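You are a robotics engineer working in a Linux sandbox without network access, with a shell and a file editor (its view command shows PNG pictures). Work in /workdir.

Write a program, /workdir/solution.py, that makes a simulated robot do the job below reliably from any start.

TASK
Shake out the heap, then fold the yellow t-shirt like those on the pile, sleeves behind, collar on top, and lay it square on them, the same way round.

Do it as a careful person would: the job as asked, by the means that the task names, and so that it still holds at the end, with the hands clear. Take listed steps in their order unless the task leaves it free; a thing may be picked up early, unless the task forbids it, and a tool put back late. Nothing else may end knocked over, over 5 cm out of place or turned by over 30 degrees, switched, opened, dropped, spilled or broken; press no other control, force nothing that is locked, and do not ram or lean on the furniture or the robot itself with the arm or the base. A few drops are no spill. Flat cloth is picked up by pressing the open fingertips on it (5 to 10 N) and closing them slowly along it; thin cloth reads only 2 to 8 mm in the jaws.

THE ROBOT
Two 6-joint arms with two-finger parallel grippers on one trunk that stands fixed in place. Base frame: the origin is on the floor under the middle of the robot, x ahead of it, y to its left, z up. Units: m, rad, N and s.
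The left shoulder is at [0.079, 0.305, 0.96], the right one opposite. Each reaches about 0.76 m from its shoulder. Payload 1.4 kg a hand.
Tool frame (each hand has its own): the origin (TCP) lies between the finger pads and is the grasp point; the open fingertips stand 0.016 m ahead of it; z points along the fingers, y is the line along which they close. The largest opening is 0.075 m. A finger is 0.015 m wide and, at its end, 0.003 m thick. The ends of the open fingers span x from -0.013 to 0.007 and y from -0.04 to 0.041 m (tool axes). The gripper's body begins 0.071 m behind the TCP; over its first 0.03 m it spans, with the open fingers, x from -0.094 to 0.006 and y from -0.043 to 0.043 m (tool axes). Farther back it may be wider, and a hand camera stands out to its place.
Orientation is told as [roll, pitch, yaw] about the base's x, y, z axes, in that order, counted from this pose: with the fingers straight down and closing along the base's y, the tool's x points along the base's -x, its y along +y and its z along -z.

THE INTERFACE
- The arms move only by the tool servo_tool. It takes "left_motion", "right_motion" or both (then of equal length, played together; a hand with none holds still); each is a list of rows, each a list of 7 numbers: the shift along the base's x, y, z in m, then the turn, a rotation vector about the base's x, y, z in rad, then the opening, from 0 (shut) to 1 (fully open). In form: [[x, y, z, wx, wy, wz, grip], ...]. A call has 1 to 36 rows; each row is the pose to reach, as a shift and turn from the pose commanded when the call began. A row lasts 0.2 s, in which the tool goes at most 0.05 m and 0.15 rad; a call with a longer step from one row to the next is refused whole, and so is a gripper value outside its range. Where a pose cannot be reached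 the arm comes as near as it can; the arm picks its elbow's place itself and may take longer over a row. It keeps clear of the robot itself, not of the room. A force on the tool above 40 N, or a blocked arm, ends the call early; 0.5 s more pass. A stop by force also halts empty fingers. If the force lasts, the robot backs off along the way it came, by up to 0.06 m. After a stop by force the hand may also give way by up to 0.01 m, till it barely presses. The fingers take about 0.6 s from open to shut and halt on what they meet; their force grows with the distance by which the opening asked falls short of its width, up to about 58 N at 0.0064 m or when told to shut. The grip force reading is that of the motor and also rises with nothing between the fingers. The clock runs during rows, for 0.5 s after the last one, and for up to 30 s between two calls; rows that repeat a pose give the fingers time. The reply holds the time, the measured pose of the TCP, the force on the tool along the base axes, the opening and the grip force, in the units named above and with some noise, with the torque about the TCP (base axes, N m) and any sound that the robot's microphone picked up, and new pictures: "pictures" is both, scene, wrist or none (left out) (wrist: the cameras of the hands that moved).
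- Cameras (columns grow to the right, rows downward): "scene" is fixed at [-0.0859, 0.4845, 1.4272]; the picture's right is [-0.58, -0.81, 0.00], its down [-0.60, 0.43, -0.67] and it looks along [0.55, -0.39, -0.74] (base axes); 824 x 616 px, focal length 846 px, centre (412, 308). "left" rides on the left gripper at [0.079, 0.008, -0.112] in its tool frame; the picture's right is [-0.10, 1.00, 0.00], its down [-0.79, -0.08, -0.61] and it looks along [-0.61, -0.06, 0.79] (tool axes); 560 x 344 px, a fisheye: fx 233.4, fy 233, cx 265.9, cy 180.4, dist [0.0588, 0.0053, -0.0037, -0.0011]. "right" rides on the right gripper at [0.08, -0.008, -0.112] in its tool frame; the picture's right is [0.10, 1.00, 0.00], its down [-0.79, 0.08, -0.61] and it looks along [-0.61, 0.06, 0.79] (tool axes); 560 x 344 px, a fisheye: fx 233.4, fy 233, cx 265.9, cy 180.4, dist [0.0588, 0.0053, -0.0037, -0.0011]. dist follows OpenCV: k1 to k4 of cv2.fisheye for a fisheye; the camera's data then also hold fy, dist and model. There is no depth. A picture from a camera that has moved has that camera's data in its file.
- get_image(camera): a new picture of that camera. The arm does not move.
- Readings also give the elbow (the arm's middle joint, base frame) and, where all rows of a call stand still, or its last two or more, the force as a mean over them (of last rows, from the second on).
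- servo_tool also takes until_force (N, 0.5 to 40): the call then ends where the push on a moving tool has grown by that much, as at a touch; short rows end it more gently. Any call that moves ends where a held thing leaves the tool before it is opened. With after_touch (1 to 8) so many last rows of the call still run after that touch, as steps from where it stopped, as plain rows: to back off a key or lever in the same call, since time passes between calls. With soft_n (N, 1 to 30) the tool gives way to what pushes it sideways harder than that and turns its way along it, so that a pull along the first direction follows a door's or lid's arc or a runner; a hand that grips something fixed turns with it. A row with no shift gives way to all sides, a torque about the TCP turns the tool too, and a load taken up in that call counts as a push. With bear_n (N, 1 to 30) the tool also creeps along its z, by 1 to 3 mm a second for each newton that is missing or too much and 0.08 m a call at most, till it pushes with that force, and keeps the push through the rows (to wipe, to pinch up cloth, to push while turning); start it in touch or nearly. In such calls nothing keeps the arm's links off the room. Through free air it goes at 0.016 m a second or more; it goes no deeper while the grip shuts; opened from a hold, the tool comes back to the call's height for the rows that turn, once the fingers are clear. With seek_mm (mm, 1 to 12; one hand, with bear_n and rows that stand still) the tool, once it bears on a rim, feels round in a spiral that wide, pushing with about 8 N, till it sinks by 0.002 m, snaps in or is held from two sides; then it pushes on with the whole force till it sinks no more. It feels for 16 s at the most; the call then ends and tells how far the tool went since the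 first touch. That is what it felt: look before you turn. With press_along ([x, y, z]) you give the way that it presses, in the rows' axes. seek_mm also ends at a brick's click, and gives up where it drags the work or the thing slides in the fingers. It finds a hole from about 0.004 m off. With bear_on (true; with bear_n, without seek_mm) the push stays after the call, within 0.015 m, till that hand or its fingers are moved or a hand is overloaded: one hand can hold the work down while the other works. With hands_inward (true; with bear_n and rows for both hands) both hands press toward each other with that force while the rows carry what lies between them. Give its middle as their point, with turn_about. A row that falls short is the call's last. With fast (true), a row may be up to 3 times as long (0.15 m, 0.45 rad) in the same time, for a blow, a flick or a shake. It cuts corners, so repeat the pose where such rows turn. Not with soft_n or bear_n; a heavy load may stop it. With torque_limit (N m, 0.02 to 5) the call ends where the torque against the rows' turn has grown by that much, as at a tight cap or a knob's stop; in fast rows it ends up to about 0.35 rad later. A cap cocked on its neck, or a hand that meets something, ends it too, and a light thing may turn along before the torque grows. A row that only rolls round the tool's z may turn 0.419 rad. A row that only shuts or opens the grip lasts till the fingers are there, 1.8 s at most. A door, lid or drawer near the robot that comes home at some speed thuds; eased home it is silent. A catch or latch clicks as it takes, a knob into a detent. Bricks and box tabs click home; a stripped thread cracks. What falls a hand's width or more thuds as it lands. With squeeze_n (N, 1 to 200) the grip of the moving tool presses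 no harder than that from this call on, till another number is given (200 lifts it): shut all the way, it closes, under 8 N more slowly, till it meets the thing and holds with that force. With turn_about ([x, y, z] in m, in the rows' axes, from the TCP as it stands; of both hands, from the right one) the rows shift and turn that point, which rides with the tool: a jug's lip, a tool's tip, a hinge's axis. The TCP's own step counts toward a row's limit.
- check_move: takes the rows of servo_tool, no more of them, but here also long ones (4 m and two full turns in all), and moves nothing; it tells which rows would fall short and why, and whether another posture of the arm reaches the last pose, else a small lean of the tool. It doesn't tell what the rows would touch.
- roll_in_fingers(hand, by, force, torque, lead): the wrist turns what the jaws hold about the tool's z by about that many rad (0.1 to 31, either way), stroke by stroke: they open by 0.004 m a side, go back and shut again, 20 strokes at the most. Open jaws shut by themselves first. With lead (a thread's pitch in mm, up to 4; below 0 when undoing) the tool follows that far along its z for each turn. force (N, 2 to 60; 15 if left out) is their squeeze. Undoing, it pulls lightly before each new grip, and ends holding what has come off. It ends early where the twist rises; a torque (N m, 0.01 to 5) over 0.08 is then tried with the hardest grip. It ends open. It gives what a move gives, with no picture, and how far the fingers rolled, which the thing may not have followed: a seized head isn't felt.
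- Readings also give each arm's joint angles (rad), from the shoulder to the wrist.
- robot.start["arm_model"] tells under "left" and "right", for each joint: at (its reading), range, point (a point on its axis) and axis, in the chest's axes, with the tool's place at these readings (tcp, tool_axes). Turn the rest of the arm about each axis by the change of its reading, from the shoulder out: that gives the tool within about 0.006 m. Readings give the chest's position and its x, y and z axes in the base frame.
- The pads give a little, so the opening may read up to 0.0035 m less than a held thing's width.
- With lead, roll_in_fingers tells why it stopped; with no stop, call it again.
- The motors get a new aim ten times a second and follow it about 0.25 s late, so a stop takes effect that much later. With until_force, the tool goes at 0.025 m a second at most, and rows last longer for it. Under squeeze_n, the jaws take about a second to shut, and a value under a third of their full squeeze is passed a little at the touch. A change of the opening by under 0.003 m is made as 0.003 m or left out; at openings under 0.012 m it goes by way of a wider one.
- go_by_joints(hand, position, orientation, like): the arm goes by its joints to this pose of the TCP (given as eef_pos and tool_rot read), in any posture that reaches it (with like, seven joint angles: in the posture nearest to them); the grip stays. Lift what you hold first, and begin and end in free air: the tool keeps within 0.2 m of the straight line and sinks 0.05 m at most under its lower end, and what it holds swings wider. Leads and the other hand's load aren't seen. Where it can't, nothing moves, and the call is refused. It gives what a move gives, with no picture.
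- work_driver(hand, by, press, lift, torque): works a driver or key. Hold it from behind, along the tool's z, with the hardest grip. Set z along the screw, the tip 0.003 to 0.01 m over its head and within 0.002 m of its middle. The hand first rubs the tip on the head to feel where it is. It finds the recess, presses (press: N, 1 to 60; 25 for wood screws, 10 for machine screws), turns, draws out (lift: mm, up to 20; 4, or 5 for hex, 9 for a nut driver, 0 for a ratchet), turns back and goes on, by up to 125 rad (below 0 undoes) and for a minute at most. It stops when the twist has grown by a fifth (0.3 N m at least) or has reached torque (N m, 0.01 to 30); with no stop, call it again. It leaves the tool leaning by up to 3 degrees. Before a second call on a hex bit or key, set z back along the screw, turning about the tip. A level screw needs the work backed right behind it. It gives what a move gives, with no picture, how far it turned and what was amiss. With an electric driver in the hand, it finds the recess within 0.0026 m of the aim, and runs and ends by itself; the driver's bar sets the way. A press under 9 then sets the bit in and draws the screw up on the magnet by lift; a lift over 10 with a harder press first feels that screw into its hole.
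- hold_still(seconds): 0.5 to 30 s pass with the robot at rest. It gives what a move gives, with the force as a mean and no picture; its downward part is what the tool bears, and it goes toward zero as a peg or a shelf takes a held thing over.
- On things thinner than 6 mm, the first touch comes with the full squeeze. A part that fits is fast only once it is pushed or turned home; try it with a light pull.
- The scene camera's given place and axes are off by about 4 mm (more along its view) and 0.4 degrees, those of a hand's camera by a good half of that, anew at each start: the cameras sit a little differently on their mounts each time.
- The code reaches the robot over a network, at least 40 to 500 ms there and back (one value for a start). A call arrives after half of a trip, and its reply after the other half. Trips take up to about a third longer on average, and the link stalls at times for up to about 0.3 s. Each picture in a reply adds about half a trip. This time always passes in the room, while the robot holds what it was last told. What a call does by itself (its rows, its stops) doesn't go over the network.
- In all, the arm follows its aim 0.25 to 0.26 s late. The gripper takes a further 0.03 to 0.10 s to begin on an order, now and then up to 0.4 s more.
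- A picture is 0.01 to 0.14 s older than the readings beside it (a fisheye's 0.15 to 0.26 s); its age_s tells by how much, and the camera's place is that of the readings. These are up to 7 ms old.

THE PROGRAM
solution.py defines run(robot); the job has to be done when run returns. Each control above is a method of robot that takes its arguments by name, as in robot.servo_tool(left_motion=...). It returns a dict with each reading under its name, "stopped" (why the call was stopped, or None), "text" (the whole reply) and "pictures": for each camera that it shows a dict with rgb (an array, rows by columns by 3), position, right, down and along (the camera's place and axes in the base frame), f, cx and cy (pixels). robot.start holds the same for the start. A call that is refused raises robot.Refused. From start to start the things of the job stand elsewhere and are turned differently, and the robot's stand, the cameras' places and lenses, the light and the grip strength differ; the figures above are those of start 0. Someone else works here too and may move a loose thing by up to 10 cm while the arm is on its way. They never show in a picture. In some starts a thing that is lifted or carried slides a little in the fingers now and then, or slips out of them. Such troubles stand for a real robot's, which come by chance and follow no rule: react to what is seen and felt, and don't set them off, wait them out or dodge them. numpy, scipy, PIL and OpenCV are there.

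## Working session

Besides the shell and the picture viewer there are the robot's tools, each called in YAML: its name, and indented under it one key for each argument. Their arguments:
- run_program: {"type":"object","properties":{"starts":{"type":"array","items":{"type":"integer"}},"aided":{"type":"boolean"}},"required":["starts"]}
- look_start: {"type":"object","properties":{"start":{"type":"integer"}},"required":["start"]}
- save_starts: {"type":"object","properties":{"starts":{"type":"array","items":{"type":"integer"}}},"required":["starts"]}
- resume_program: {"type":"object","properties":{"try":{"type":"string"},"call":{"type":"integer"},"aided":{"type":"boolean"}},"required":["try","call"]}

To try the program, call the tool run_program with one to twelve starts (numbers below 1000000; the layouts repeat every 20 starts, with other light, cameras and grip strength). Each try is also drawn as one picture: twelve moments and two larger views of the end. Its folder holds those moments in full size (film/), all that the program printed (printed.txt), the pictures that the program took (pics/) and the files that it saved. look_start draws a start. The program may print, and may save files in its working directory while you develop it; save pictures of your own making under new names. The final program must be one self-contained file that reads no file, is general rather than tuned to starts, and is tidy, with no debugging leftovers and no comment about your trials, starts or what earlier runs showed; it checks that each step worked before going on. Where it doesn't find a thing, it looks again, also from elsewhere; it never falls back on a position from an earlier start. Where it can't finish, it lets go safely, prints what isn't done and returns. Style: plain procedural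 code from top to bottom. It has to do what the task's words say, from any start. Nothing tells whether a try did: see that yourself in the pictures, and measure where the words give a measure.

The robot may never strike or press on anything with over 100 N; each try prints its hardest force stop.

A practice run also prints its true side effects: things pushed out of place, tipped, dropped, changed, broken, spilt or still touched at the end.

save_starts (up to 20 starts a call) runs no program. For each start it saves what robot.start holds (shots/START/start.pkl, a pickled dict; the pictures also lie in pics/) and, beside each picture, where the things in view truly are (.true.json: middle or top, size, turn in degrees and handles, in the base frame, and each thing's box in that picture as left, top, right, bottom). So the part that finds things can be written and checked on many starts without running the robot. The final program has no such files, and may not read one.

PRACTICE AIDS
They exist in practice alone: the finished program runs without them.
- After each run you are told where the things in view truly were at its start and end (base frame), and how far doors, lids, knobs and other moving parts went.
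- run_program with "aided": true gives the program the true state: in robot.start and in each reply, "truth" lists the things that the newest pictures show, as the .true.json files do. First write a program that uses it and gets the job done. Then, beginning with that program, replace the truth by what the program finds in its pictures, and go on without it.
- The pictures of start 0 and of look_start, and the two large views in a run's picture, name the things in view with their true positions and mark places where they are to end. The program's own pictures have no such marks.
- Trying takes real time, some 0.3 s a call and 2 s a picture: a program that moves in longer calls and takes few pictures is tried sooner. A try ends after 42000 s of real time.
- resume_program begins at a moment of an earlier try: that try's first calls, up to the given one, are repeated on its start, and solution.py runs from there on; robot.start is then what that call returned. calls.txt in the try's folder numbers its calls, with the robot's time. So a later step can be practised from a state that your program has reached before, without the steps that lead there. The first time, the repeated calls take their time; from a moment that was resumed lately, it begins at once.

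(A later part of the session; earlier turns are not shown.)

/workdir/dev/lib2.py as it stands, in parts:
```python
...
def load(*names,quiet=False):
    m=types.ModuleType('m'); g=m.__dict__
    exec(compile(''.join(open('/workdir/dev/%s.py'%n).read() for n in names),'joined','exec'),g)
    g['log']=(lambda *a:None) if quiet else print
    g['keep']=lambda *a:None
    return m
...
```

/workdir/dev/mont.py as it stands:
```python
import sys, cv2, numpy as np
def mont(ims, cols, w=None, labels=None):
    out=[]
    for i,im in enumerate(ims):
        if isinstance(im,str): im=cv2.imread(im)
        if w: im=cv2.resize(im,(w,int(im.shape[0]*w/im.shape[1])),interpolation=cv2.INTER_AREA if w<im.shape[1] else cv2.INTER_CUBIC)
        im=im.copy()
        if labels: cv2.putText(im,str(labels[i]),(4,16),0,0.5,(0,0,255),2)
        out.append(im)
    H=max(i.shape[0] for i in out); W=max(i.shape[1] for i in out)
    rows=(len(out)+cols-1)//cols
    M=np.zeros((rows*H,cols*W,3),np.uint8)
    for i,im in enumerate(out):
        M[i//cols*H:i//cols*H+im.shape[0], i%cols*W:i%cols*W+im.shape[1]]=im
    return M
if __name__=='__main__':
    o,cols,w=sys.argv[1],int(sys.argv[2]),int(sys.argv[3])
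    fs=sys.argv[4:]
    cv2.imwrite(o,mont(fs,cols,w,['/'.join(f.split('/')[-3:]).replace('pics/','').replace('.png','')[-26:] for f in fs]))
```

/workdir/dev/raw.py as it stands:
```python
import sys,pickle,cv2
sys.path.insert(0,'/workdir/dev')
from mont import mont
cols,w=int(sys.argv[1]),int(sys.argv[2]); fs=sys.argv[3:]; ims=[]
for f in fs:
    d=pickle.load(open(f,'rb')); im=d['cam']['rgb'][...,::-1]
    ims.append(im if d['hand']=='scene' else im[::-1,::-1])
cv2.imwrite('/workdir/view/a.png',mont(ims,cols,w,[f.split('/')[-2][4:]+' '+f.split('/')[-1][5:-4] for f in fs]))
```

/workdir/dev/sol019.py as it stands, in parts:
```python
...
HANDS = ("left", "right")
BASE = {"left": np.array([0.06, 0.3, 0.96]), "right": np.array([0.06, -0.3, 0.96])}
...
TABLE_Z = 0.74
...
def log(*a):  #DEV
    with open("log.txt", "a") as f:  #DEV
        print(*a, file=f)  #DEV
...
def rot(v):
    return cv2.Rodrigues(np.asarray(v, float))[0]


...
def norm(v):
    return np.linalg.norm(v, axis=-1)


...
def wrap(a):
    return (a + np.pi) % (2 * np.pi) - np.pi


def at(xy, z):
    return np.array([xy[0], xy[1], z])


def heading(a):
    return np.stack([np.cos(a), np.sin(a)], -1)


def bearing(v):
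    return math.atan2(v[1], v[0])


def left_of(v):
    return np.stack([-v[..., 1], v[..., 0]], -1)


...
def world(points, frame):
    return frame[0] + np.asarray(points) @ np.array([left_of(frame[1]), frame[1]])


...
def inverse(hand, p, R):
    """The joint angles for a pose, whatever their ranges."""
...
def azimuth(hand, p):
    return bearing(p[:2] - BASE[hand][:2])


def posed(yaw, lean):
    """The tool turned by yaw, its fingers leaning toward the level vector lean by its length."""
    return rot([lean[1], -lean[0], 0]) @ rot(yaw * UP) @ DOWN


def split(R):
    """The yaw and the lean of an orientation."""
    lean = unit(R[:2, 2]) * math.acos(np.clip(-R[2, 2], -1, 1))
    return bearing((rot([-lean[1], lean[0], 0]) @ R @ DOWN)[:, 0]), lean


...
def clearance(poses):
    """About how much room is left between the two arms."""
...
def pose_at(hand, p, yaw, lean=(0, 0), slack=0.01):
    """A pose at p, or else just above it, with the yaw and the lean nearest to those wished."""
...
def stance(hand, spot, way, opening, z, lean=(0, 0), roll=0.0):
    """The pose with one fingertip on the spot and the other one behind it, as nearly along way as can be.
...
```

View /workdir/view/a.png

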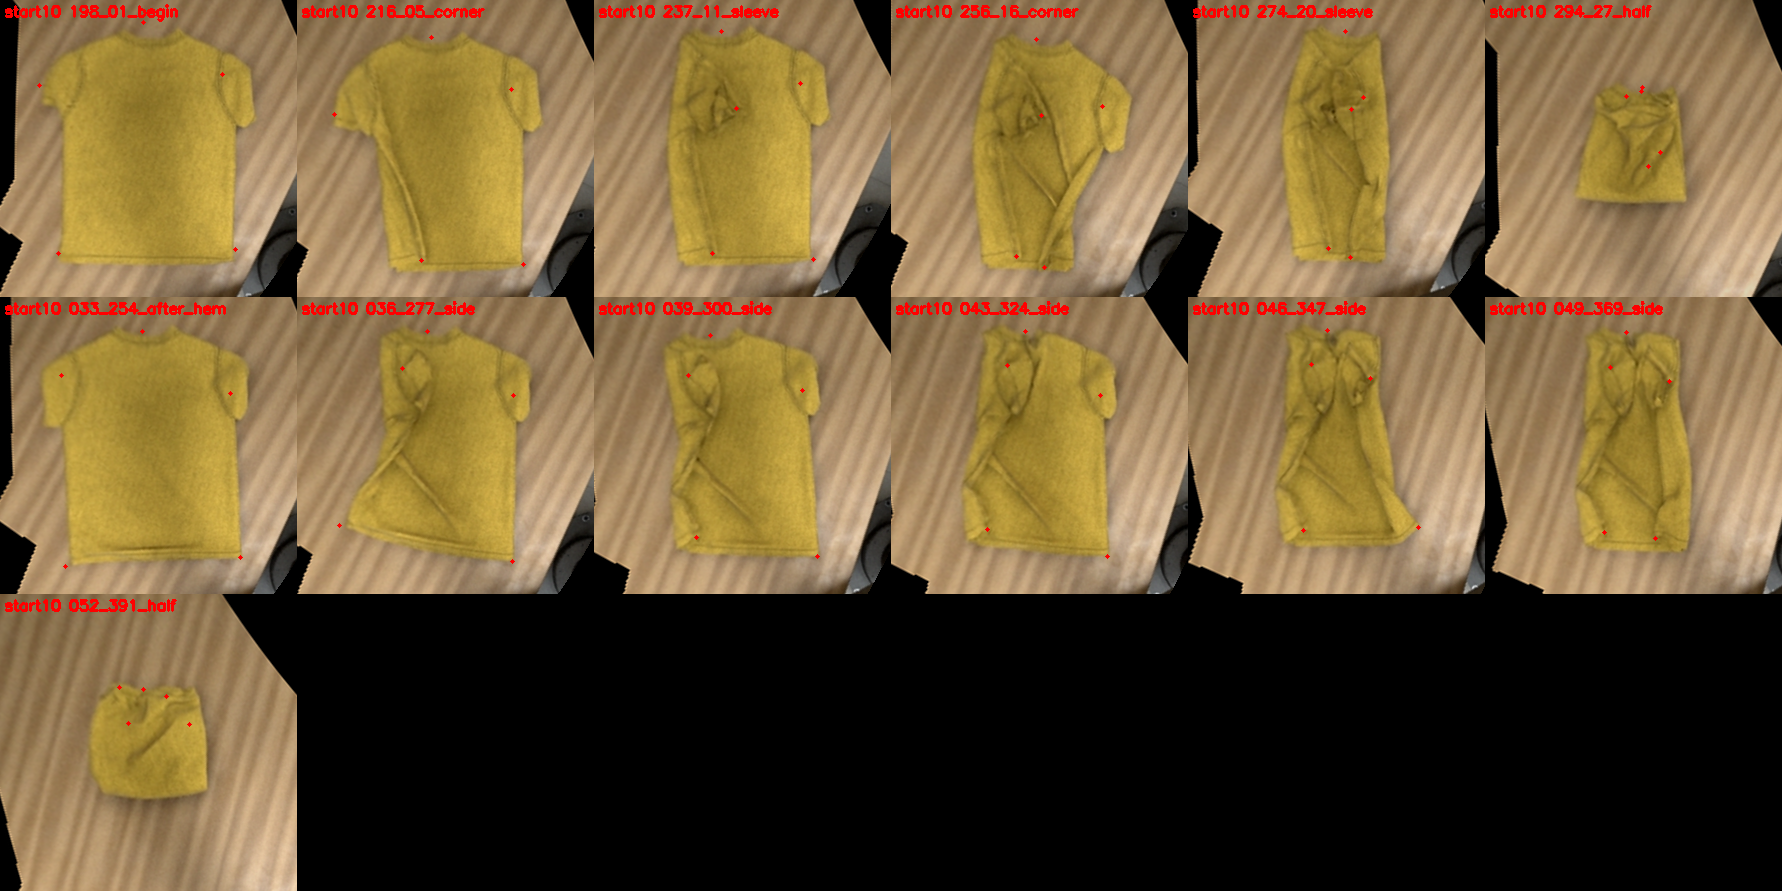

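```bash
cd /workdir; grep FINAL runs/019_start10/log.txt | cut -c1-1500; cat > /tmp/reach.py <<'E'
import sys; sys.path.insert(0,'/workdir/dev')
from lib2 import *
m=load('m1','m2',quiet=True); globals().update({k:v for k,v in m.__dict__.items() if not k.startswith('__')})
def tilt(s): return 'X' if not s else '%.2f'%norm(split(s[1])[1])
for c,a in (((0.288,0.326),-0.34),((0.26,0.31),-0.3),((0.25,0.31),-0.25),((0.25,0.30),-0.2),((0.24,0.31),-0.2),((0.24,0.30),-0.1),((0.25,0.29),-0.1),((0.23,0.31),-0.1)):
    fr=(np.array(c),heading(a)); L=left_of(fr[1])
    out=['c %s a %.2f edge %.3f'%(c,a,(world([-0.155,0],fr).sum()-0.347)/1.414)]
    for name,h,u,w,way in (('Lsl','left',0.2,0.32,-L),('Rsl','left',-0.17,0.29,L),('Lc','left',0.133,0.028,-L),('Rc','left',-0.133,0.028,L)):
        s=stance(h,world([u,w],fr),way,0.04,TABLE_Z); out.append('%s r%.2f t%s o%.1f'%(name,norm(world([u,w],fr)-BASE[h][:2]),tilt(s),wrap(bearing(s[2])-bearing(way)) if s else 9))
    for name,w in (('half',0.026),('flip',0.135)):
        ss={h:stance(h,world([sd*0.072,w],fr),fr[1],0.04,TABLE_Z,-0.3*sd*L) for h,sd in zip(HANDS,(1,-1))}
        out.append('%s %s %s rR%.2f gap %s'%(name,tilt(ss['left']),tilt(ss['right']),norm(world([-0.072,w],fr)-BASE['right'][:2]),all(ss.values()) and '%.3f'%clearance({h:v[:2] for h,v in ss.items()})))
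    lay=[]
    for h,sd in zip(HANDS,(1,-1)):
        p=at(world([sd*0.1375,0.003],fr),TABLE_Z+0.03)
        q=pose_at(h,p,azimuth(h,p)*0.5,0.5*fr[1]); lay.append('%s z%.3f'%(np.round(split(q[1])[1],1),q[0][2]))
    print(' | '.join(out),'lay',*lay)
E
python3 /tmp/reach.py; grep -A12 "MOVE hem" runs/019_start5/log.txt | tail -3 | cut -c1-200;  awk '/MOVE hem/{f=1} f{print} /SNAP.*after_hem/{if(f)exit}' runs/019_start5/log.txt | cut -c1-190
```

```text
FINAL (array([-0.011, -0.013]), -0.017453292519943098) {'name': 'yellow t-shirt', 'centre': [0.042, 0.545, 0.791], 'corners': [[-0.082, 0.526, 0.799], [0.07, 0.431, 0.791], [0.184, 0.562, 0.759], [0.023, 0.677, 0.765]], 'top_z': 0.83, 'own_corners': [[0.026, 0.65, 0.773], [0.159, 0.549, 0.765], [0.084, 0.558, 0.786], [0.005, 0.627, 0.793]], 'lies_open': 0.29, 'neck': [0.122, 0.611, 0.762]} {'name': 'folded white t-shirt', 'centre': [0.0, 0.512, 0.772], 'size': [0.189, 0.229, 0.021], 'yaw': -39.0, 'tilt': 1, 'foot_top_z': [0.759, 0.784]}
c (0.288, 0.326) a -0.34 edge 0.049 | Lsl r0.61 t0.70 o0.0 | Rsl r0.50 t0.16 o0.0 | Lc r0.33 t0.04 o0.0 | Rc r0.24 t0.20 o0.0 | half 0.30 0.50 rR0.60 gap 0.038 | flip 0.30 0.55 rR0.61 gap 0.042 lay [ 0.5 -0.2] z0.770 [-0.2  0.3] z0.770
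c (0.26, 0.31) a -0.30 edge 0.021 | Lsl r0.57 t0.50 o0.0 | Rsl r0.49 t0.11 o0.0 | Lc r0.30 t0.04 o0.0 | Rc r0.23 t0.30 o0.0 | half 0.30 0.40 rR0.57 gap 0.034 | flip 0.30 0.45 rR0.59 gap 0.035 lay [ 0.2 -0.2] z0.770 [-0.2  0.2] z0.770
c (0.25, 0.31) a -0.25 edge 0.017 | Lsl r0.56 t0.45 o0.0 | Rsl r0.49 t0.06 o0.0 | Lc r0.28 t0.04 o0.0 | Rc r0.22 t0.35 o0.0 | half 0.30 0.75 rR0.57 gap 0.046 | flip 0.30 0.50 rR0.59 gap 0.038 lay [ 0.4 -0.4] z0.770 [-0.1  0.1] z0.770
c (0.25, 0.3) a -0.20 edge 0.014 | Lsl r0.56 t0.45 o0.0 | Rsl r0.49 t0.11 o0.0 | Lc r0.27 t0.04 o0.0 | Rc r0.23 t0.30 o0.0 | half 0.30 0.35 rR0.56 gap 0.033 | flip 0.30 0.50 rR0.59 gap 0.038 lay [ 0.1 -0.1] z0.770 [-0.1  0.1] z0.770
c (0.24, 0.31) a -0.20 edge 0.014 | Lsl r0.55 t0.40 o0.0 | Rsl r0.48 t0.06 o0.0 | Lc r0.27 t0.04 o0.0 | Rc r0.22 t0.35 o0.0 | half 0.30 0.25 rR0.57 gap 0.031 | flip 0.30 0.50 rR0.59 gap 0.038 lay [ 0.3 -0.4] z0.770 [-0.1  0.1] z0.770
c (0.24, 0.3) a -0.10 edge 0.016 | Lsl r0.54 t0.35 o0.0 | Rsl r0.49 t0.11 o0.0 | Lc r0.26 t0.06 o0.0 | Rc r0.24 t0.25 o0.0 | half 0.30 0.35 rR0.56 gap 0.033 | flip 0.30 0.55 rR0.60 gap 0.042 lay [ 0. -0.] z0.770 [0. 0.] z0.770
c (0.25, 0.29) a -0.10 edge 0.016 | Lsl r0.55 t0.40 o0.0 | Rsl r0.51 t0.16 o0.0 | Lc r0.26 t0.04 o0.0 | Rc r0.25 t0.20 o0.0 | half 0.30 0.35 rR0.56 gap 0.033 | flip 0.30 0.50 rR0.60 gap 0.038 lay [ 0. -0.] z0.770 [0. 0.] z0.770
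c (0.23, 0.31) a -0.10 edge 0.016 | Lsl r0.54 t0.35 o0.0 | Rsl r0.48 t0.06 o0.0 | Lc r0.25 t0.11 o0.0 | Rc r0.22 t0.30 o0.0 | half 0.30 0.25 rR0.57 gap 0.023 | flip 0.30 0.55 rR0.60 gap 0.042 lay [ 0.5 -0.4] z0.770 [0. 0.] z0.770
  t=213.1 (199s) left to [0.339 0.367 0.754] y1.4 [ 0.  -0.2] err [-0.003 -0.005  0.002] [-0.03   0.008 -0.004] F [1.8, 3.2, 8.2] open 0.0026   
  t=213.1 (199s) right to [0.303 0.092 0.753] y1.4 [0.1 0.1] err [-0.004 -0.002  0.008] [-0.01   0.01  -0.008] F [-4.2, -4.8, 8.3] open 0.0028   
   TEXT  ['stopped', 'text', 't', "left joints allow a turn about the tool's z of", "right joints allow a turn about the tool's z of", 'truth', 'pictures']
MOVE hem
PINCH left (array([0.322, 0.371]), array([ 0.991, -0.132])) (1.4356533519353027, array([ 0.02 , -0.154]))
PINCH right (array([0.286, 0.094]), array([ 0.991, -0.132])) (1.4416654244099878, array([0.059, 0.144]))
  t=204.1 (9s) left to [0.323 0.366 0.818] y1.4 [ 0.  -0.2] err [-0.001 -0.001  0.002] [0.    0.004 0.009] F [-1.5, 0.4, 0.9] open 0.0399   
  t=204.1 (9s) right to [0.287 0.092 0.817] y1.4 [0.1 0.1] err [ 0.    -0.001  0.001] [-0.    -0.003 -0.   ] F [0.2, 0.6, 1.7] open 0.0403   
shift left [-0.004  0.004] agree 0.99
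shift right [-0.004  0.002] agree 0.95
eps [0.001 0.052 0.019]
  t=206.2 (12s) left to [0.319 0.372 0.766] y1.4 [ 0.  -0.2] err [-0.     0.001  0.001] [-0.005 -0.001 -0.003] F [0.1, -1.0, 3.0] open 0.0399   
  t=206.2 (12s) right to [0.282 0.093 0.765] y1.4 [0.1 0.1] err [ 0.    -0.     0.002] [ 0.002 -0.005  0.007] F [-0.3, -0.5, 3.6] open 0.0403   
  t=213.1 (199s) left to [0.339 0.367 0.754] y1.4 [ 0.  -0.2] err [-0.003 -0.005  0.002] [-0.03   0.008 -0.004] F [1.8, 3.2, 8.2] open 0.0026   
  t=213.1 (199s) right to [0.303 0.092 0.753] y1.4 [0.1 0.1] err [-0.004 -0.002  0.008] [-0.01   0.01  -0.008] F [-4.2, -4.8, 8.3] open 0.0028   
   TEXT  ['stopped', 'text', 't', "left joints allow a turn about the tool's z of", "right joints allow a turn about the tool's z of", 'truth', 'pictures']
  t=216.7 (100s) left to [0.727 0.299 1.23 ] y1.2 [1.5 0. ] err [-0.001 -0.003 -0.003] [ 0.    -0.005 -0.014] F [-10.3, -1.0, -4.3] open 0.0026   
  t=216.7 (100s) right to [0.633 0.041 1.23 ] y1.2 [1.4 0.8] err [-0.002 -0.001 -0.005] [0.002 0.01  0.001] F [-10.3, -6.3, -7.2] open 0.0027   
  t=220.0 (73s) left to [0.727 0.299 1.23 ] y1.2 [1.5 0. ] err [-0.001  0.002 -0.003] [ 0.001  0.008 -0.001] F [-7.3, -0.8, -4.1] open 0.0026   
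  t=220.0 (73s) right to [0.633 0.041 1.23 ] y1.2 [1.4 0.8] err [-0.001  0.001  0.001] [-0.001  0.004 -0.002] F [-11.8, -7.0, -7.4] open 0.0027   
SNAP 31 hang scene [[0.646, 0.043, 1.22], [0.741, 0.324, 1.216], [0.777, 0.332, 0.871], [0.654, 0.015, 0.893]] [0.728, 0.143, 0.826] 0.16 1.243
  t=223.8 (87s) left to [0.337 0.444 0.768] y1.2 [ 0.5 -0.2] err [0.003 0.    0.002] [ 0.014 -0.008  0.003] F [0.3, 0.0, 2.4] open 0.0026   
  t=223.8 (87s) right to [0.243 0.186 0.768] y1.2 [0.1 0.1] err [0.004 0.001 0.   ] [ 0.01  -0.017  0.012] F [-4.7, -13.5, 1.1] open 0.0026   
  t=226.2 (45s) left to [0.306 0.457 0.889] y1.2 [ 0.5 -0.2] err [-0.001 -0.001 -0.002] [-0.001  0.008  0.006] F [-0.2, 0.9, -2.8] open 0.0346   
  t=226.2 (45s) right to [0.227 0.187 0.881] y1.2 [0.1 0.2] err [-0.002 -0.001 -0.003] [-0.008  0.015 -0.002] F [-0.6, -2.1, -2.6] open 0.0346   
  t=229.5 (8s) left to [0.407 0.204 1.251] y1.7 [ 0.8 -0.2] err [-0.001  0.001  0.002] [ 0.003 -0.008 -0.009] F [0.4, 0.7, -3.2] open 0.0072   
  t=229.5 (8s) right to [ 0.38 -0.23  0.98] y0.3 [0. 0.] err [0.002 0.    0.002] [-0.007 -0.009 -0.01 ] F [6.0, 0.6, 1.2] open 0.0072   
SNAP 32 after_hem left [[0.24, 0.171, 0.746], [0.348, 0.463, 0.75], [0.662, 0.403, 0.741], [0.542, 0.026, 0.741]] [0.691, 0.175, 0.742] 0.93 0.771
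```

```bash
cd /workdir; awk '/t=226/{f=1} f{print} /TROUBLE/{if(f)exit}' runs/019_start7/log.txt | cut -c1-200 | tail -12; awk '/MOVE flip/{f=1} f{print} /TROUBLE/{if(f)exit}' runs/019_start0/log.txt | cut -c1-200 | tail; echo; grep -B7 -A1 "TROUBLE" runs/019_start{1,3,4}/log.txt | cut -c11-230 | grep -v -E "eps|shift|SNAP|EMPTY|TEXT" | head -40
```

```text
   room 0.017094853441277577
MOVE change
PINCH left (array([0.249, 0.181]), array([0.442, 0.897])) (-0.4527211072885517, array([-0.207,  0.146]))
PINCH right (array([0.483, 0.061]), array([0.442, 0.897])) (2.7777984846689963, array([ 0.295, -0.069]))
  t=231.0 (11s) left to [0.245 0.184 0.819] y-0.5 [-0.2  0.1] err [ 0.05  -0.025  0.099] [-0.065 -0.19   0.419] F [0.4, -1.3, 2.6] open 0.0402  ['row 15 (row 15: the arm would meet the other arm; shor
  t=231.0 (11s) right to [0.49  0.06  0.819] y2.5 [ 0.3 -0.1] err [ 0.003 -0.045  0.065] [ 0.128  0.028 -0.23 ] F [8.4, 8.7, 0.2] open 0.0396  ['row 15 (row 15: the arm would meet the other arm; short
shift left [-0.008  0.012] agree 0.99
shift right [ 0.008 -0.014] agree 0.99
eps [ 0.023 -0.045 -0.011]
  t=232.8 (3s) left to [0.24  0.194 0.767] y-0.5 [-0.3  0.2] err [ 0.048 -0.029  0.13 ] [-0.067 -0.211  0.359] F [2.9, -0.8, 1.2] open 0.0402   
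  t=232.8 (3s) right to [0.493 0.048 0.767] y2.7 [ 0.3 -0.1] err [-0.    -0.032  0.116] [ 0.229  0.042 -0.39 ] F [-0.8, -0.8, 1.2] open 0.0396  ['row 1 (row 1: the arm would meet the other arm; short 
TROUBLE a move was refused: row 1 steps farther than a row can; nothing moved
PINCH left (array([0.592, 0.28 ]), array([ 0.841, -0.541])) (1.0069686734067798, array([0.248, 0.316]))
PINCH right (array([0.528, 0.131]), array([ 0.841, -0.541])) (1.014606072455979, array([0.433, 0.613]))
  t=374.1 (8s) left to [0.595 0.276 0.817] y1.0 [0.2 0.3] err [-0.002 -0.004  0.004] [-0.02  -0.003  0.01 ] F [-0.1, 1.5, 5.2] open 0.0499   
  t=374.1 (8s) right to [0.528 0.124 0.816] y1.0 [0.4 0.6] err [-0.007 -0.011 -0.007] [-0.05   0.043  0.002] F [-2.3, -1.1, -1.6] open 0.0499   
shift left [ 0.004 -0.   ] agree 0.98
shift right [0.004 0.004] agree 0.97
eps [-0.003 -0.028  0.001]
  t=377.5 (36s) left to [0.601 0.281 0.766] y-2.1 [0.1 0.1] err [-0.007 -0.002  0.032] [ 0.369  0.444 -2.085] F [7.5, -0.5, -1.0] open 0.0499  ['row 9 (row 9: joint 6 at its end (1 is at the shoulder)
  t=377.5 (36s) right to [0.529 0.123 0.762] y1.0 [0.4 0.6] err [0.011 0.013 0.015] [ 0.065 -0.051 -0.007] F [-1.3, -1.8, 2.6] open 0.0499   
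TROUBLE a move was refused: row 1 steps farther than a row can; nothing moved

tart1/log.txt-  t=9.0 (3s) left to [0.359 0.253 0.816] y0.8 [-0.  0.] err [ 0.     0.002 -0.002] [0.    0.    0.003] F [4.8, -1.6, -1.3] open 0.0402   
tart1/log.txt-  t=10.7 (14s) left to [0.359 0.252 0.764] y0.8 [-0.  0.] err [0.    0.    0.003] [ 0.001 -0.005 -0.003] F [-0.9, -0.1, 2.4] open 0.0402   
tart1/log.txt-  t=11.7 (26s) left to [0.344 0.266 0.752] y0.8 [-0.  0.] err [ 0.016 -0.013  0.006] [-0.001  0.001 -0.   ] F [3.4, 0.1, 1.3] open 0.0402 stopped in row 3 (left hand): the force on the tool passed its limit
tart1/log.txt:TROUBLE a move was stopped: stopped in row 3 (left hand): the force on the tool passed its limit at 40 N (the readings are from after the stop); the commanded pose is now the measured one
tart1/log.txt-  t=13.8 (40s) left to [0.36  0.252 0.864] y0.8 [-0.  0.] err [-0.     0.    -0.001] [ 0.001  0.002 -0.001] F [-0.5, 0.0, -3.2] open 0.0351   

tart1/log.txt-  t=92.6 (61s) left to [0.308 0.479 1.21 ] y0.6 [0.6 0.5] err [-0.004 -0.    -0.001] [ 0.    -0.     0.003] F [-1.9, -2.0, -5.9] open 0.0031   
tart1/log.txt-  t=92.6 (61s) right to [0.212 0.121 1.21 ] y-0.0 [0.3 0.7] err [-0.     0.01   0.007] [ 0.014 -0.007  0.001] F [-0.1, 1.2, -0.8] open 0.0016   
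tart1/log.txt-  t=96.3 (74s) left to [0.648 0.389 0.768] y0.6 [0.4 0.4] err [0.019 0.004 0.022] [ 0.016 -0.058 -0.005] F [-5.1, -1.4, 15.0] open 0.0031   
tart1/log.txt-  t=96.3 (74s) right to [0.552 0.031 0.768] y-0.0 [0.2 0.4] err [-0.001 -0.005  0.002] [ 0.018  0.016 -0.008] F [-9.3, -4.6, 6.5] open 0.0016   
tart1/log.txt-  t=97.7 (35s) left to [0.661 0.372 0.909] y0.6 [0.6 0.4] err [ 0.02   0.037 -0.082] [0.096 0.072 0.067] F [-8.4, 0.8, 3.5] open 0.0351 stopped in row 4 (left hand): the force on the tool passed its limit a
tart1/log.txt-  t=97.7 (35s) right to [0.556 0.003 0.889] y-0.0 [0.3 0.5] err [-0.005  0.032 -0.116] [0.027 0.073 0.025] F [-11.5, -5.8, -0.1] open 0.0347 stopped in row 4 (left hand): the force on the tool passed its li
tart1/log.txt:TROUBLE a move was stopped: stopped in row 4 (left hand): the force on the tool passed its limit at 40 N (the readings are from after the stop); the commanded pose is now the measured one
tart1/log.txt-  t=99.4 (32s) left to [0.656 0.386 0.946] y0.6 [0.6 0.5] err [ 0.004  0.019 -0.152] [-0.025  0.185  0.009] F [6.2, 0.7, -2.7] open 0.0351 stopped in row 4 (left hand): the force on the tool passed its limi

tart3/log.txt-  t=75.3 (41s) right to [0.346 0.253 0.804] y1.3 [0.2 0.6] err [ 0.001  0.001 -0.007] [ 0.    -0.    -0.004] F [-3.9, -7.3, -1.3] open 0.04   
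tart3/log.txt-  t=76.6 (39s) right to [0.349 0.249 0.763] y1.3 [0.3 0.7] err [0.001 0.003 0.005] [ 0.014  0.002 -0.   ] F [4.4, 8.6, 0.5] open 0.04   
tart3/log.txt-  t=83.4 (202s) right to [0.371 0.25  0.754] y1.3 [0.3 0.7] err [0.009 0.018 0.011] [ 0.056 -0.036  0.002] F [-5.5, -9.1, 10.9] open 0.0018   
tart3/log.txt-  t=85.8 (53s) left to [0.302 0.458 1.21 ] y0.5 [0.6 0.5] err [ 0.248 -0.043 -0.236] [-0.131  0.061 -0.525] F [0.4, -0.6, 0.3] open 0.0 stopped in row 7 (left hand): the held thing left the tool; the comman
tart3/log.txt-  t=85.8 (53s) right to [0.218 0.142 1.21 ] y2.1 [0.2 0.9] err [ 0.104  0.081 -0.237] [-0.061  0.304 -0.371] F [1.8, 2.8, 2.0] open 0.0017 stopped in row 7 (left hand): the held thing left the tool; the com
tart3/log.txt:TROUBLE a move was stopped: stopped in row 7 (left hand): the held thing left the tool; the commanded pose is now the measured one
tart3/log.txt-  t=87.2 (32s) right to [0.322 0.224 0.79 ] y1.7 [0.2 0.4] err [-0.002  0.004  0.001] [ 0.013 -0.001 -0.   ] F [-5.2, -12.8, 0.5] open 0.0017   

tart3/log.txt-  t=254.5 (18s) left to [0.694 0.413 0.801] y-0.0 [0.8 0. ] err [ 0.004 -0.002 -0.01 ] [-0.002 -0.003 -0.007] F [-4.2, -1.6, -2.7] open 0.04   
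tart3/log.txt-  t=255.8 (12s) left to [0.686 0.406 0.762] y-0.0 [ 0.7 -0.1] err [-0.002  0.001  0.002] [0.008 0.014 0.006] F [11.9, 2.1, 0.5] open 0.04   
tart3/log.txt-  t=257.8 (34s) left to [0.693 0.386 0.754] y-0.0 [ 0.7 -0.1] err [0.    0.02  0.007] [ 0.062 -0.007  0.04 ] F [1.2, 6.9, 8.8] open 0.0   
tart3/log.txt-  t=259.1 (15s) left to [0.694 0.406 0.801] y-0.0 [0.8 0. ] err [ 0.005 -0.003 -0.006] [-0.01  -0.012 -0.004] F [-1.7, -0.6, -1.4] open 0.04   
tart3/log.txt:TROUBLE the fingers got no hold on the shirt
tart3/log.txt-  t=261.3 (5s) left to [0.662 0.403 0.913] y-0.0 [0.8 0. ] err [0.003 0.001 0.   ] [ 0.009 -0.     0.005] F [1.5, 1.0, -1.7] open 0.035   

tart4/log.txt-  t=220.5 (18s) left to [0.374 0.547 0.765] y0.6 [-0.1 -0.1] err [0.    0.002 0.001] [ 0.001 -0.001 -0.009] F [-0.3, 0.6, 2.9] open 0.0395   
tart4/log.txt-  t=220.5 (18s) right to [0.423 0.092 0.764] y2.8 [0. 0.] err [ 0.    -0.001  0.   ] [ 0.003  0.001 -0.013] F [-7.0, -9.1, 1.7] open 0.0403   
tart4/log.txt-  t=227.3 (195s) left to [0.385 0.53  0.753] y0.6 [-0.1 -0.1] err [-0.002  0.001  0.008] [ 0.004  0.01  -0.003] F [-3.1, -0.7, 8.3] open 0.0018   
tart4/log.txt-  t=227.3 (195s) right to [0.429 0.112 0.752] y2.8 [0. 0.] err [ 0.003 -0.003  0.008] [-0.018 -0.024  0.003] F [-3.9, -5.9, 8.3] open 0.0028   
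tart4/log.txt-  t=229.5 (61s) left to [0.315 0.507 1.21 ] y0.2 [0.5 0.6] err [ 0.049  0.016 -0.251] [-0.436  0.217  0.195] F [0.5, 0.3, 0.6] open 0.0003 stopped in row 6 (left hand): the held thing left the tool; the com
tart4/log.txt-  t=229.5 (61s) right to [0.205 0.093 1.21 ] y2.5 [0.2 0.7] err [ 0.161  0.011 -0.254] [-0.419 -0.027  0.189] F [-3.1, -3.1, -2.3] open 0.0028 stopped in row 6 (left hand): the held thing left the tool; the
tart4/log.txt:TROUBLE a move was stopped: stopped in row 6 (left hand): the held thing left the tool; the commanded pose is now the measured one
tart4/log.txt-  t=231.0 (36s) right to [0.366 0.104 0.79 ] y2.7 [-0. -0.] err [0.001 0.002 0.001] [ 0.009 -0.001  0.006] F [-4.9, -10.3, 0.6] open 0.0028   
```

```bash
cd /workdir; grep -h "\['row" runs/019_start*/log.txt runs/016_start*/log.txt | sed -E 's/ F \[[^]]*\]//' | cut -c3-250 | head -30; python3 - <<'E'
import re,glob,numpy as np
E=[]
for d in sorted(glob.glob('/workdir/runs/019_start*')):
    for l in open(d+'/log.txt'):
        m=re.match(r'\s+t=([\d.]+).*err \[(.*?)\] \[(.*?)\]',l)
        if m and 'stopped' not in l and "['row" not in l: E.append((np.linalg.norm(np.array(m[2].split(),float)),np.linalg.norm(np.array(m[3].split(),float))))
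E=np.array(E); print(np.percentile(E,[50,90,99,100],axis=0))
E
grep -h "room" runs/019_start*/log.txt | awk '{printf "%.3f ",$2}'; ls runs/019_start1/ runs/019_start1/film | grep -v shot | tr '\n' ' '
```

```text
t=377.5 (36s) left to [0.601 0.281 0.766] y-2.1 [0.1 0.1] err [-0.007 -0.002  0.032] [ 0.369  0.444 -2.085] open 0.0499  ['row 9 (row 9: joint 6 at its end (1 is at the shoulder); short by 0.003 m and 0.157 rad)'] 
t=231.0 (11s) left to [0.245 0.184 0.819] y-0.5 [-0.2  0.1] err [ 0.05  -0.025  0.099] [-0.065 -0.19   0.419] open 0.0402  ['row 15 (row 15: the arm would meet the other arm; short by 0.009 m and 0.052 rad)'] 
t=231.0 (11s) right to [0.49  0.06  0.819] y2.5 [ 0.3 -0.1] err [ 0.003 -0.045  0.065] [ 0.128  0.028 -0.23 ] open 0.0396  ['row 15 (row 15: the arm would meet the other arm; short by 0.021 m and 0.105 rad)'] 
t=232.8 (3s) right to [0.493 0.048 0.767] y2.7 [ 0.3 -0.1] err [-0.    -0.032  0.116] [ 0.229  0.042 -0.39 ] open 0.0396  ['row 1 (row 1: the arm would meet the other arm; short by 0.022 m and 0.087 rad)'] 
t=234.5 (4s) left to [0.29  0.164 1.005] y-0.1 [-0.1 -0. ] err [-0.001  0.001 -0.102] [ 0.08   0.004 -0.009] open 0.0354  ['row 4 (row 4: the arm would meet the other arm; short by 0.007 m and 0.0 rad)'] 
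t=234.5 (4s) right to [0.483 0.016 0.998] y2.3 [0.3 0.1] err [ 0.01   0.    -0.112] [-0.078  0.078 -0.007] open 0.0348  ['row 4 (row 4: the arm would meet the other arm; short by 0.015 m and 0.0 rad)'] 
t=243.1 (10s) left to [0.243 0.184 0.819] y-0.5 [-0.2  0.2] err [ 0.049 -0.027  0.099] [-0.048 -0.203  0.428] open 0.0396  ['row 15 (row 15: the arm would meet the other arm; short by 0.011 m and 0.07 rad)'] 
t=243.1 (10s) right to [0.486 0.059 0.819] y2.5 [ 0.2 -0.1] err [ 0.002 -0.047  0.068] [ 0.124  0.025 -0.272] open 0.0405  ['row 15 (row 15: the arm would meet the other arm; short by 0.025 m and 0.14 rad)'] 
t=244.8 (3s) right to [0.491 0.048 0.767] y2.7 [ 0.3 -0.1] err [-0.002 -0.036  0.116] [ 0.24   0.084 -0.408] open 0.0405  ['row 1 (row 1: the arm would meet the other arm; short by 0.018 m and 0.07 rad)'] 
t=246.5 (4s) left to [0.287 0.161 1.007] y-0.1 [-0.   0.1] err [-0.002  0.002 -0.104] [ 0.001  0.082 -0.005] open 0.0348  ['row 4 (row 4: the arm would meet the other arm; short by 0.007 m and 0.0 rad)'] 
t=255.1 (10s) left to [0.243 0.186 0.819] y-0.5 [-0.2  0.2] err [ 0.049 -0.025  0.099] [-0.055 -0.207  0.438] open 0.0402  ['row 15 (row 15: the arm would meet the other arm; short by 0.012 m and 0.07 rad)'] 
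t=255.1 (10s) right to [0.486 0.06  0.819] y2.5 [ 0.2 -0.1] err [ 0.004 -0.042  0.066] [ 0.117  0.028 -0.249] open 0.0396  ['row 15 (row 15: the arm would meet the other arm; short by 0.021 m and 0.105 rad)'] 
t=256.9 (3s) right to [0.491 0.048 0.767] y2.7 [ 0.3 -0.1] err [-0.001 -0.029  0.115] [ 0.234  0.088 -0.379] open 0.0396  ['row 1 (row 1: the arm would meet the other arm; short by 0.022 m and 0.087 rad)'] 
t=258.6 (4s) right to [0.483 0.019 0.994] y2.3 [0.3 0.2] err [ 0.006 -0.001 -0.103] [-0.165  0.085 -0.015] open 0.0348  ['row 4 (row 4: the arm would meet the other arm; short by 0.006 m and 0.0 rad)'] 
t=267.1 (10s) left to [0.243 0.188 0.819] y-0.5 [-0.2  0.1] err [ 0.047 -0.026  0.1  ] [-0.061 -0.186  0.435] open 0.0396  ['row 15 (row 15: the arm would meet the other arm; short by 0.011 m and 0.07 rad)'] 
t=267.1 (10s) right to [0.484 0.06  0.819] y2.5 [ 0.2 -0.1] err [ 0.002 -0.041  0.067] [ 0.116  0.03  -0.233] open 0.0405  ['row 15 (row 15: the arm would meet the other arm; short by 0.018 m and 0.105 rad)'] 
t=268.9 (3s) right to [0.491 0.048 0.767] y2.7 [ 0.3 -0.1] err [-0.004 -0.028  0.117] [ 0.233  0.092 -0.372] open 0.0405  ['row 1 (row 1: the arm would meet the other arm; short by 0.024 m and 0.087 rad)'] 
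t=270.7 (4s) left to [0.287 0.165 1.005] y-0.1 [-0.1 -0. ] err [-0.001  0.    -0.088] [ 0.082  0.002 -0.008] open 0.0348  ['row 5 (row 5: the arm would meet the other arm; short by 0.006 m and 0.0 rad)'] 
t=270.7 (4s) right to [0.479 0.02  0.997] y2.3 [0.3 0.2] err [ 0.004  0.    -0.095] [-0.156  0.077 -0.007] open 0.0354  ['row 5 (row 5: the arm would meet the other arm; short by 0.013 m and 0.0 rad)'] 
t=163.9 (52s) left to [0.727 0.294 1.23 ] err [ 0.003 -0.001 -0.005] [ 0.002  0.007 -0.007] open 0.0019  ['row 7 (row 7: the arm is stretched; short by 0.005 m and 0.0 rad)'] 
t=165.8 (39s) right to [0.205 0.093 1.21 ] err [-0.003  0.008  0.006] [0.005 0.005 0.002] open 0.0026  ['row 7 (row 7: joint 4 at its end (1 is at the shoulder); short by 0.006 m and 0.0 rad)'] 
t=80.2 (22s) left to [0.644 0.43  0.764] err [ 0.012  0.007 -0.005] [-0.004  0.032  0.029] open 0.0399  ['row 3 (row 3: the arm is stretched; short by 0.007 m and 0.017 rad)'] 
t=83.1 (28s) left to [0.637 0.426 0.765] err [0.017 0.013 0.009] [ 0.026 -0.004  0.024] open 0.0399  ['row 2 (row 2: the arm is stretched; short by 0.004 m and 0.0 rad)'] 
[[0.00412311 0.01135782]
 [0.00989949 0.02644961]
 [0.0263613  0.07826556]
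 [0.14158037 0.43019763]]
0.298 0.301 0.105 0.300 0.282 0.290 0.384 0.112 0.119 0.306 0.287 0.132 0.312 0.358 0.114 0.284 0.318 0.131 0.311 0.070 0.114 0.323 0.290 0.149 0.283 0.143 0.311 0.139 0.262 0.174 0.340 0.120 0.293 0.133 0.147 0.150 0.311 0.323 0.146 0.288 0.359 0.110 0.279 0.215 0.246 0.144 0.301 0.128 0.284 0.374 0.110 0.116 0.215 0.017 0.016 0.010 0.016 0.275 0.329 0.162 0.321 0.100 0.296 0.294 0.312 0.304 0.342 runs/019_start1/: calls.txt film film.png log.txt pics printed.txt solution.py  runs/019_start1/film: 00_0s.png 01_21s.png 02_44s.png 03_63s.png 04_86s.png 05_105s.png 06_127s.png 07_154s.png 08_180s.png 09_203s.png 10_247s.png 11_265s.png 
```

```bash
cd /workdir; awk '/t=96.3/{f=1} f{print} /t=107/{if(f)exit}' runs/019_start1/log.txt | cut -c1-260; python3 dev/raw.py 3 560 runs/019_start1/shot_*_09[0-9]_*.pkl runs/019_start1/shot_*_10[0-9]_*.pkl; cat runs/019_start1/printed.txt | head
```

```text
  t=96.3 (74s) left to [0.648 0.389 0.768] y0.6 [0.4 0.4] err [0.019 0.004 0.022] [ 0.016 -0.058 -0.005] F [-5.1, -1.4, 15.0] open 0.0031   
  t=96.3 (74s) right to [0.552 0.031 0.768] y-0.0 [0.2 0.4] err [-0.001 -0.005  0.002] [ 0.018  0.016 -0.008] F [-9.3, -4.6, 6.5] open 0.0016   
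  t=97.7 (35s) left to [0.661 0.372 0.909] y0.6 [0.6 0.4] err [ 0.02   0.037 -0.082] [0.096 0.072 0.067] F [-8.4, 0.8, 3.5] open 0.0351 stopped in row 4 (left hand): the force on the tool passed its limit at 40 N (the readings are from after the stop); the com
  t=97.7 (35s) right to [0.556 0.003 0.889] y-0.0 [0.3 0.5] err [-0.005  0.032 -0.116] [0.027 0.073 0.025] F [-11.5, -5.8, -0.1] open 0.0347 stopped in row 4 (left hand): the force on the tool passed its limit at 40 N (the readings are from after the stop); th
TROUBLE a move was stopped: stopped in row 4 (left hand): the force on the tool passed its limit at 40 N (the readings are from after the stop); the commanded pose is now the measured one
  t=99.4 (32s) left to [0.656 0.386 0.946] y0.6 [0.6 0.5] err [ 0.004  0.019 -0.152] [-0.025  0.185  0.009] F [6.2, 0.7, -2.7] open 0.0351 stopped in row 4 (left hand): the force on the tool passed its limit at 40 N (the readings are from after the stop); the 
  t=99.4 (32s) right to [0.541 0.013 0.892] y-0.0 [0.2 0.6] err [ 0.011  0.022 -0.117] [-0.081  0.001 -0.009] F [-5.0, -2.4, 0.1] open 0.0347 stopped in row 4 (left hand): the force on the tool passed its limit at 40 N (the readings are from after the stop); t
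  t=101.9 (26s) left to [0.64  0.384 0.914] y0.6 [0.5 0.5] err [0.004 0.001 0.009] [ 0.001 -0.017  0.007] F [4.7, 0.2, 1.6] open 0.0351   
  t=101.9 (26s) right to [0.542 0.013 0.894] y-0.0 [0.2 0.6] err [ 0.003 -0.001  0.002] [-0.004 -0.006 -0.003] F [-12.6, -5.5, -0.7] open 0.0347   
  t=105.2 (8s) left to [0.407 0.204 1.251] y1.7 [ 0.8 -0.2] err [-0.001 -0.002 -0.001] [ 0.012 -0.008  0.002] F [-3.1, 1.0, -5.2] open 0.0086   
  t=105.2 (8s) right to [ 0.38 -0.23  0.98] y0.3 [0. 0.] err [-0.003  0.005 -0.006] [ 0.007  0.009 -0.003] F [2.1, 1.0, -0.2] open 0.0074   
SNAP 15 after_None left [[0.419, 0.283, 0.741], [0.681, 0.416, 0.747], [0.363, 0.443, 0.749], [0.508, 0.059, 0.743]] [0.34, 0.185, 0.743] 0.64 0.771
  t=107.4 (5s) left to [0.417 0.347 1.251] y2.1 [0.8 0.1] err [ 0.001  0.002 -0.001] [-0.004 -0.004 -0.002] F [-2.1, 0.2, -5.3] open 0.0086   
While shaking out: a move was stopped: stopped in row 3 (left hand): the force on the too
While shaking out: a move was stopped: stopped in row 4 (left hand): the force on the too
While letting go: a move was stopped: stopped in row 4 (left hand): the force on the tool passed its limit at 40 N (the readings are from after the stop); the commanded pose is now the measured one
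SystemError('time cap')
```

View /workdir/view/a.png

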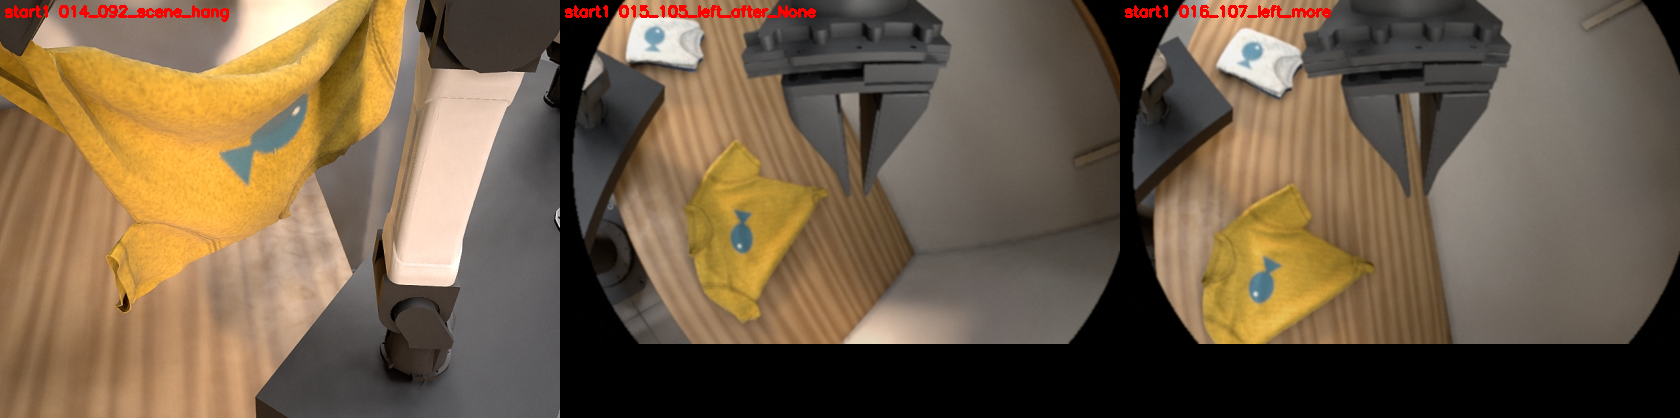

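```bash
cd /workdir; cat > /tmp/q.py <<'E'
import sys; sys.path.insert(0,'/workdir/dev')
from lib2 import *
import re
m=load('m1','m2',quiet=True); globals().update({k:v for k,v in m.__dict__.items() if not k.startswith('__')})
R_=[]
for d in sorted(glob.glob('/workdir/runs/019_start*')):
    for l in open(d+'/log.txt'):
        mm=re.match(r'\s+t=([\d.]+) \(\d+s\) (\w+) to \[(.*?)\] y([-\d.]+) \[(.*?)\] err \[(.*?)\] \[(.*?)\] F \[(.*?)\]',l)
        if not mm: continue
        f=lambda k:np.array(mm[k].replace(',',' ').split(),float)
        R=posed(float(mm[4]),f(5)); q0=inverse(mm[2],f(3),R); q=inverse(mm[2],f(3)+f(6),rot(f(7))@R)
        R_.append((q[2],q0[2],norm(f(8)),norm(f(6)),d[-8:],mm[1],mm[2],f(3),'STOP' if 'stopped' in l else ''))
R_.sort(key=lambda r:r[0])
for r in R_[:22]: print('%.2f %.2f F %.1f err %.3f'%r[:4],*r[4:])
A=np.array([r[:4] for r in R_])
for a,b in ((0,.4),(.4,.55),(.55,.7),(.7,.9),(.9,1.2),(1.2,3)):
    s=A[(A[:,0]>=a)&(A[:,0]<b)]; print(a,b,len(s),np.percentile(s[:,2],[50,90,100]),np.percentile(s[:,3],[50,90]))
E
python3 /tmp/q.py
```

```text
0.24 0.24 F 13.0 err 0.004 9_start0 61.5 right [ 0.55  -0.018  0.887] 
0.24 0.24 F 6.1 err 0.010 9_start0 122.5 right [ 0.555 -0.027  0.896] 
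0.24 0.24 F 10.2 err 0.003 9_start0 177.5 left [0.578 0.183 0.765] 
0.24 0.39 F 1.4 err 0.012 9_start1 92.6 right [0.212 0.121 1.21 ] 
0.24 0.24 F 12.2 err 0.005 9_start1 96.3 right [0.552 0.031 0.768] 
0.24 0.74 F 9.1 err 0.092 9_start1 97.7 left [0.661 0.372 0.909] STOP
0.24 0.65 F 6.8 err 0.153 9_start1 99.4 left [0.656 0.386 0.946] STOP
0.24 0.35 F 7.7 err 0.011 9_start1 192.8 right [0.202 0.081 1.21 ] 
0.24 0.24 F 3.1 err 0.005 9_start1 224.7 right [0.225 0.184 0.887] 
0.24 0.24 F 10.1 err 0.002 9_start1 250.7 left [0.392 0.553 1.2  ] 
0.24 0.24 F 10.8 err 0.007 _start10 56.5 right [0.549 0.019 0.768] 
0.24 0.24 F 6.3 err 0.006 _start10 58.7 right [ 0.56  -0.001  0.887] 
0.24 0.24 F 1.7 err 0.005 _start10 191.3 left [0.648 0.404 0.89 ] 
0.24 0.24 F 9.0 err 0.008 _start10 404.7 left [0.597 0.314 0.753] 
0.24 0.24 F 4.2 err 0.003 _start11 223.3 right [ 0.553 -0.033  0.887] 
0.24 0.24 F 14.0 err 0.005 _start11 253.5 right [0.215 0.179 0.889] 
0.24 0.24 F 5.5 err 0.003 _start11 280.8 left [0.392 0.553 1.2  ] 
0.24 0.49 F 2.2 err 0.007 _start11 280.8 right [0.268 0.307 1.2  ] 
0.24 0.24 F 13.1 err 0.008 9_start2 62.1 right [ 0.557 -0.008  0.891] 
0.24 0.24 F 3.2 err 0.002 9_start2 130.1 left [0.645 0.399 0.887] 
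0.24 0.24 F 12.2 err 0.011 9_start2 152.1 right [0.633 0.041 1.23 ] 
0.24 0.24 F 3.9 err 0.014 9_start2 155.6 right [0.633 0.041 1.23 ] 
0 0.4 64 [ 8.481 12.964 14.649] [0.006 0.013]
0.4 0.55 94 [ 8.196 12.156 15.905] [0.004 0.011]
0.55 0.7 243 [ 9.64  13.521 17.786] [0.005 0.011]
0.7 0.9 414 [ 8.414 13.349 18.475] [0.005 0.016]
0.9 1.2 379 [ 5.314 10.934 17.519] [0.004 0.009]
1.2 3 453 [ 3.748  8.902 11.14 ] [0.002 0.008]
```

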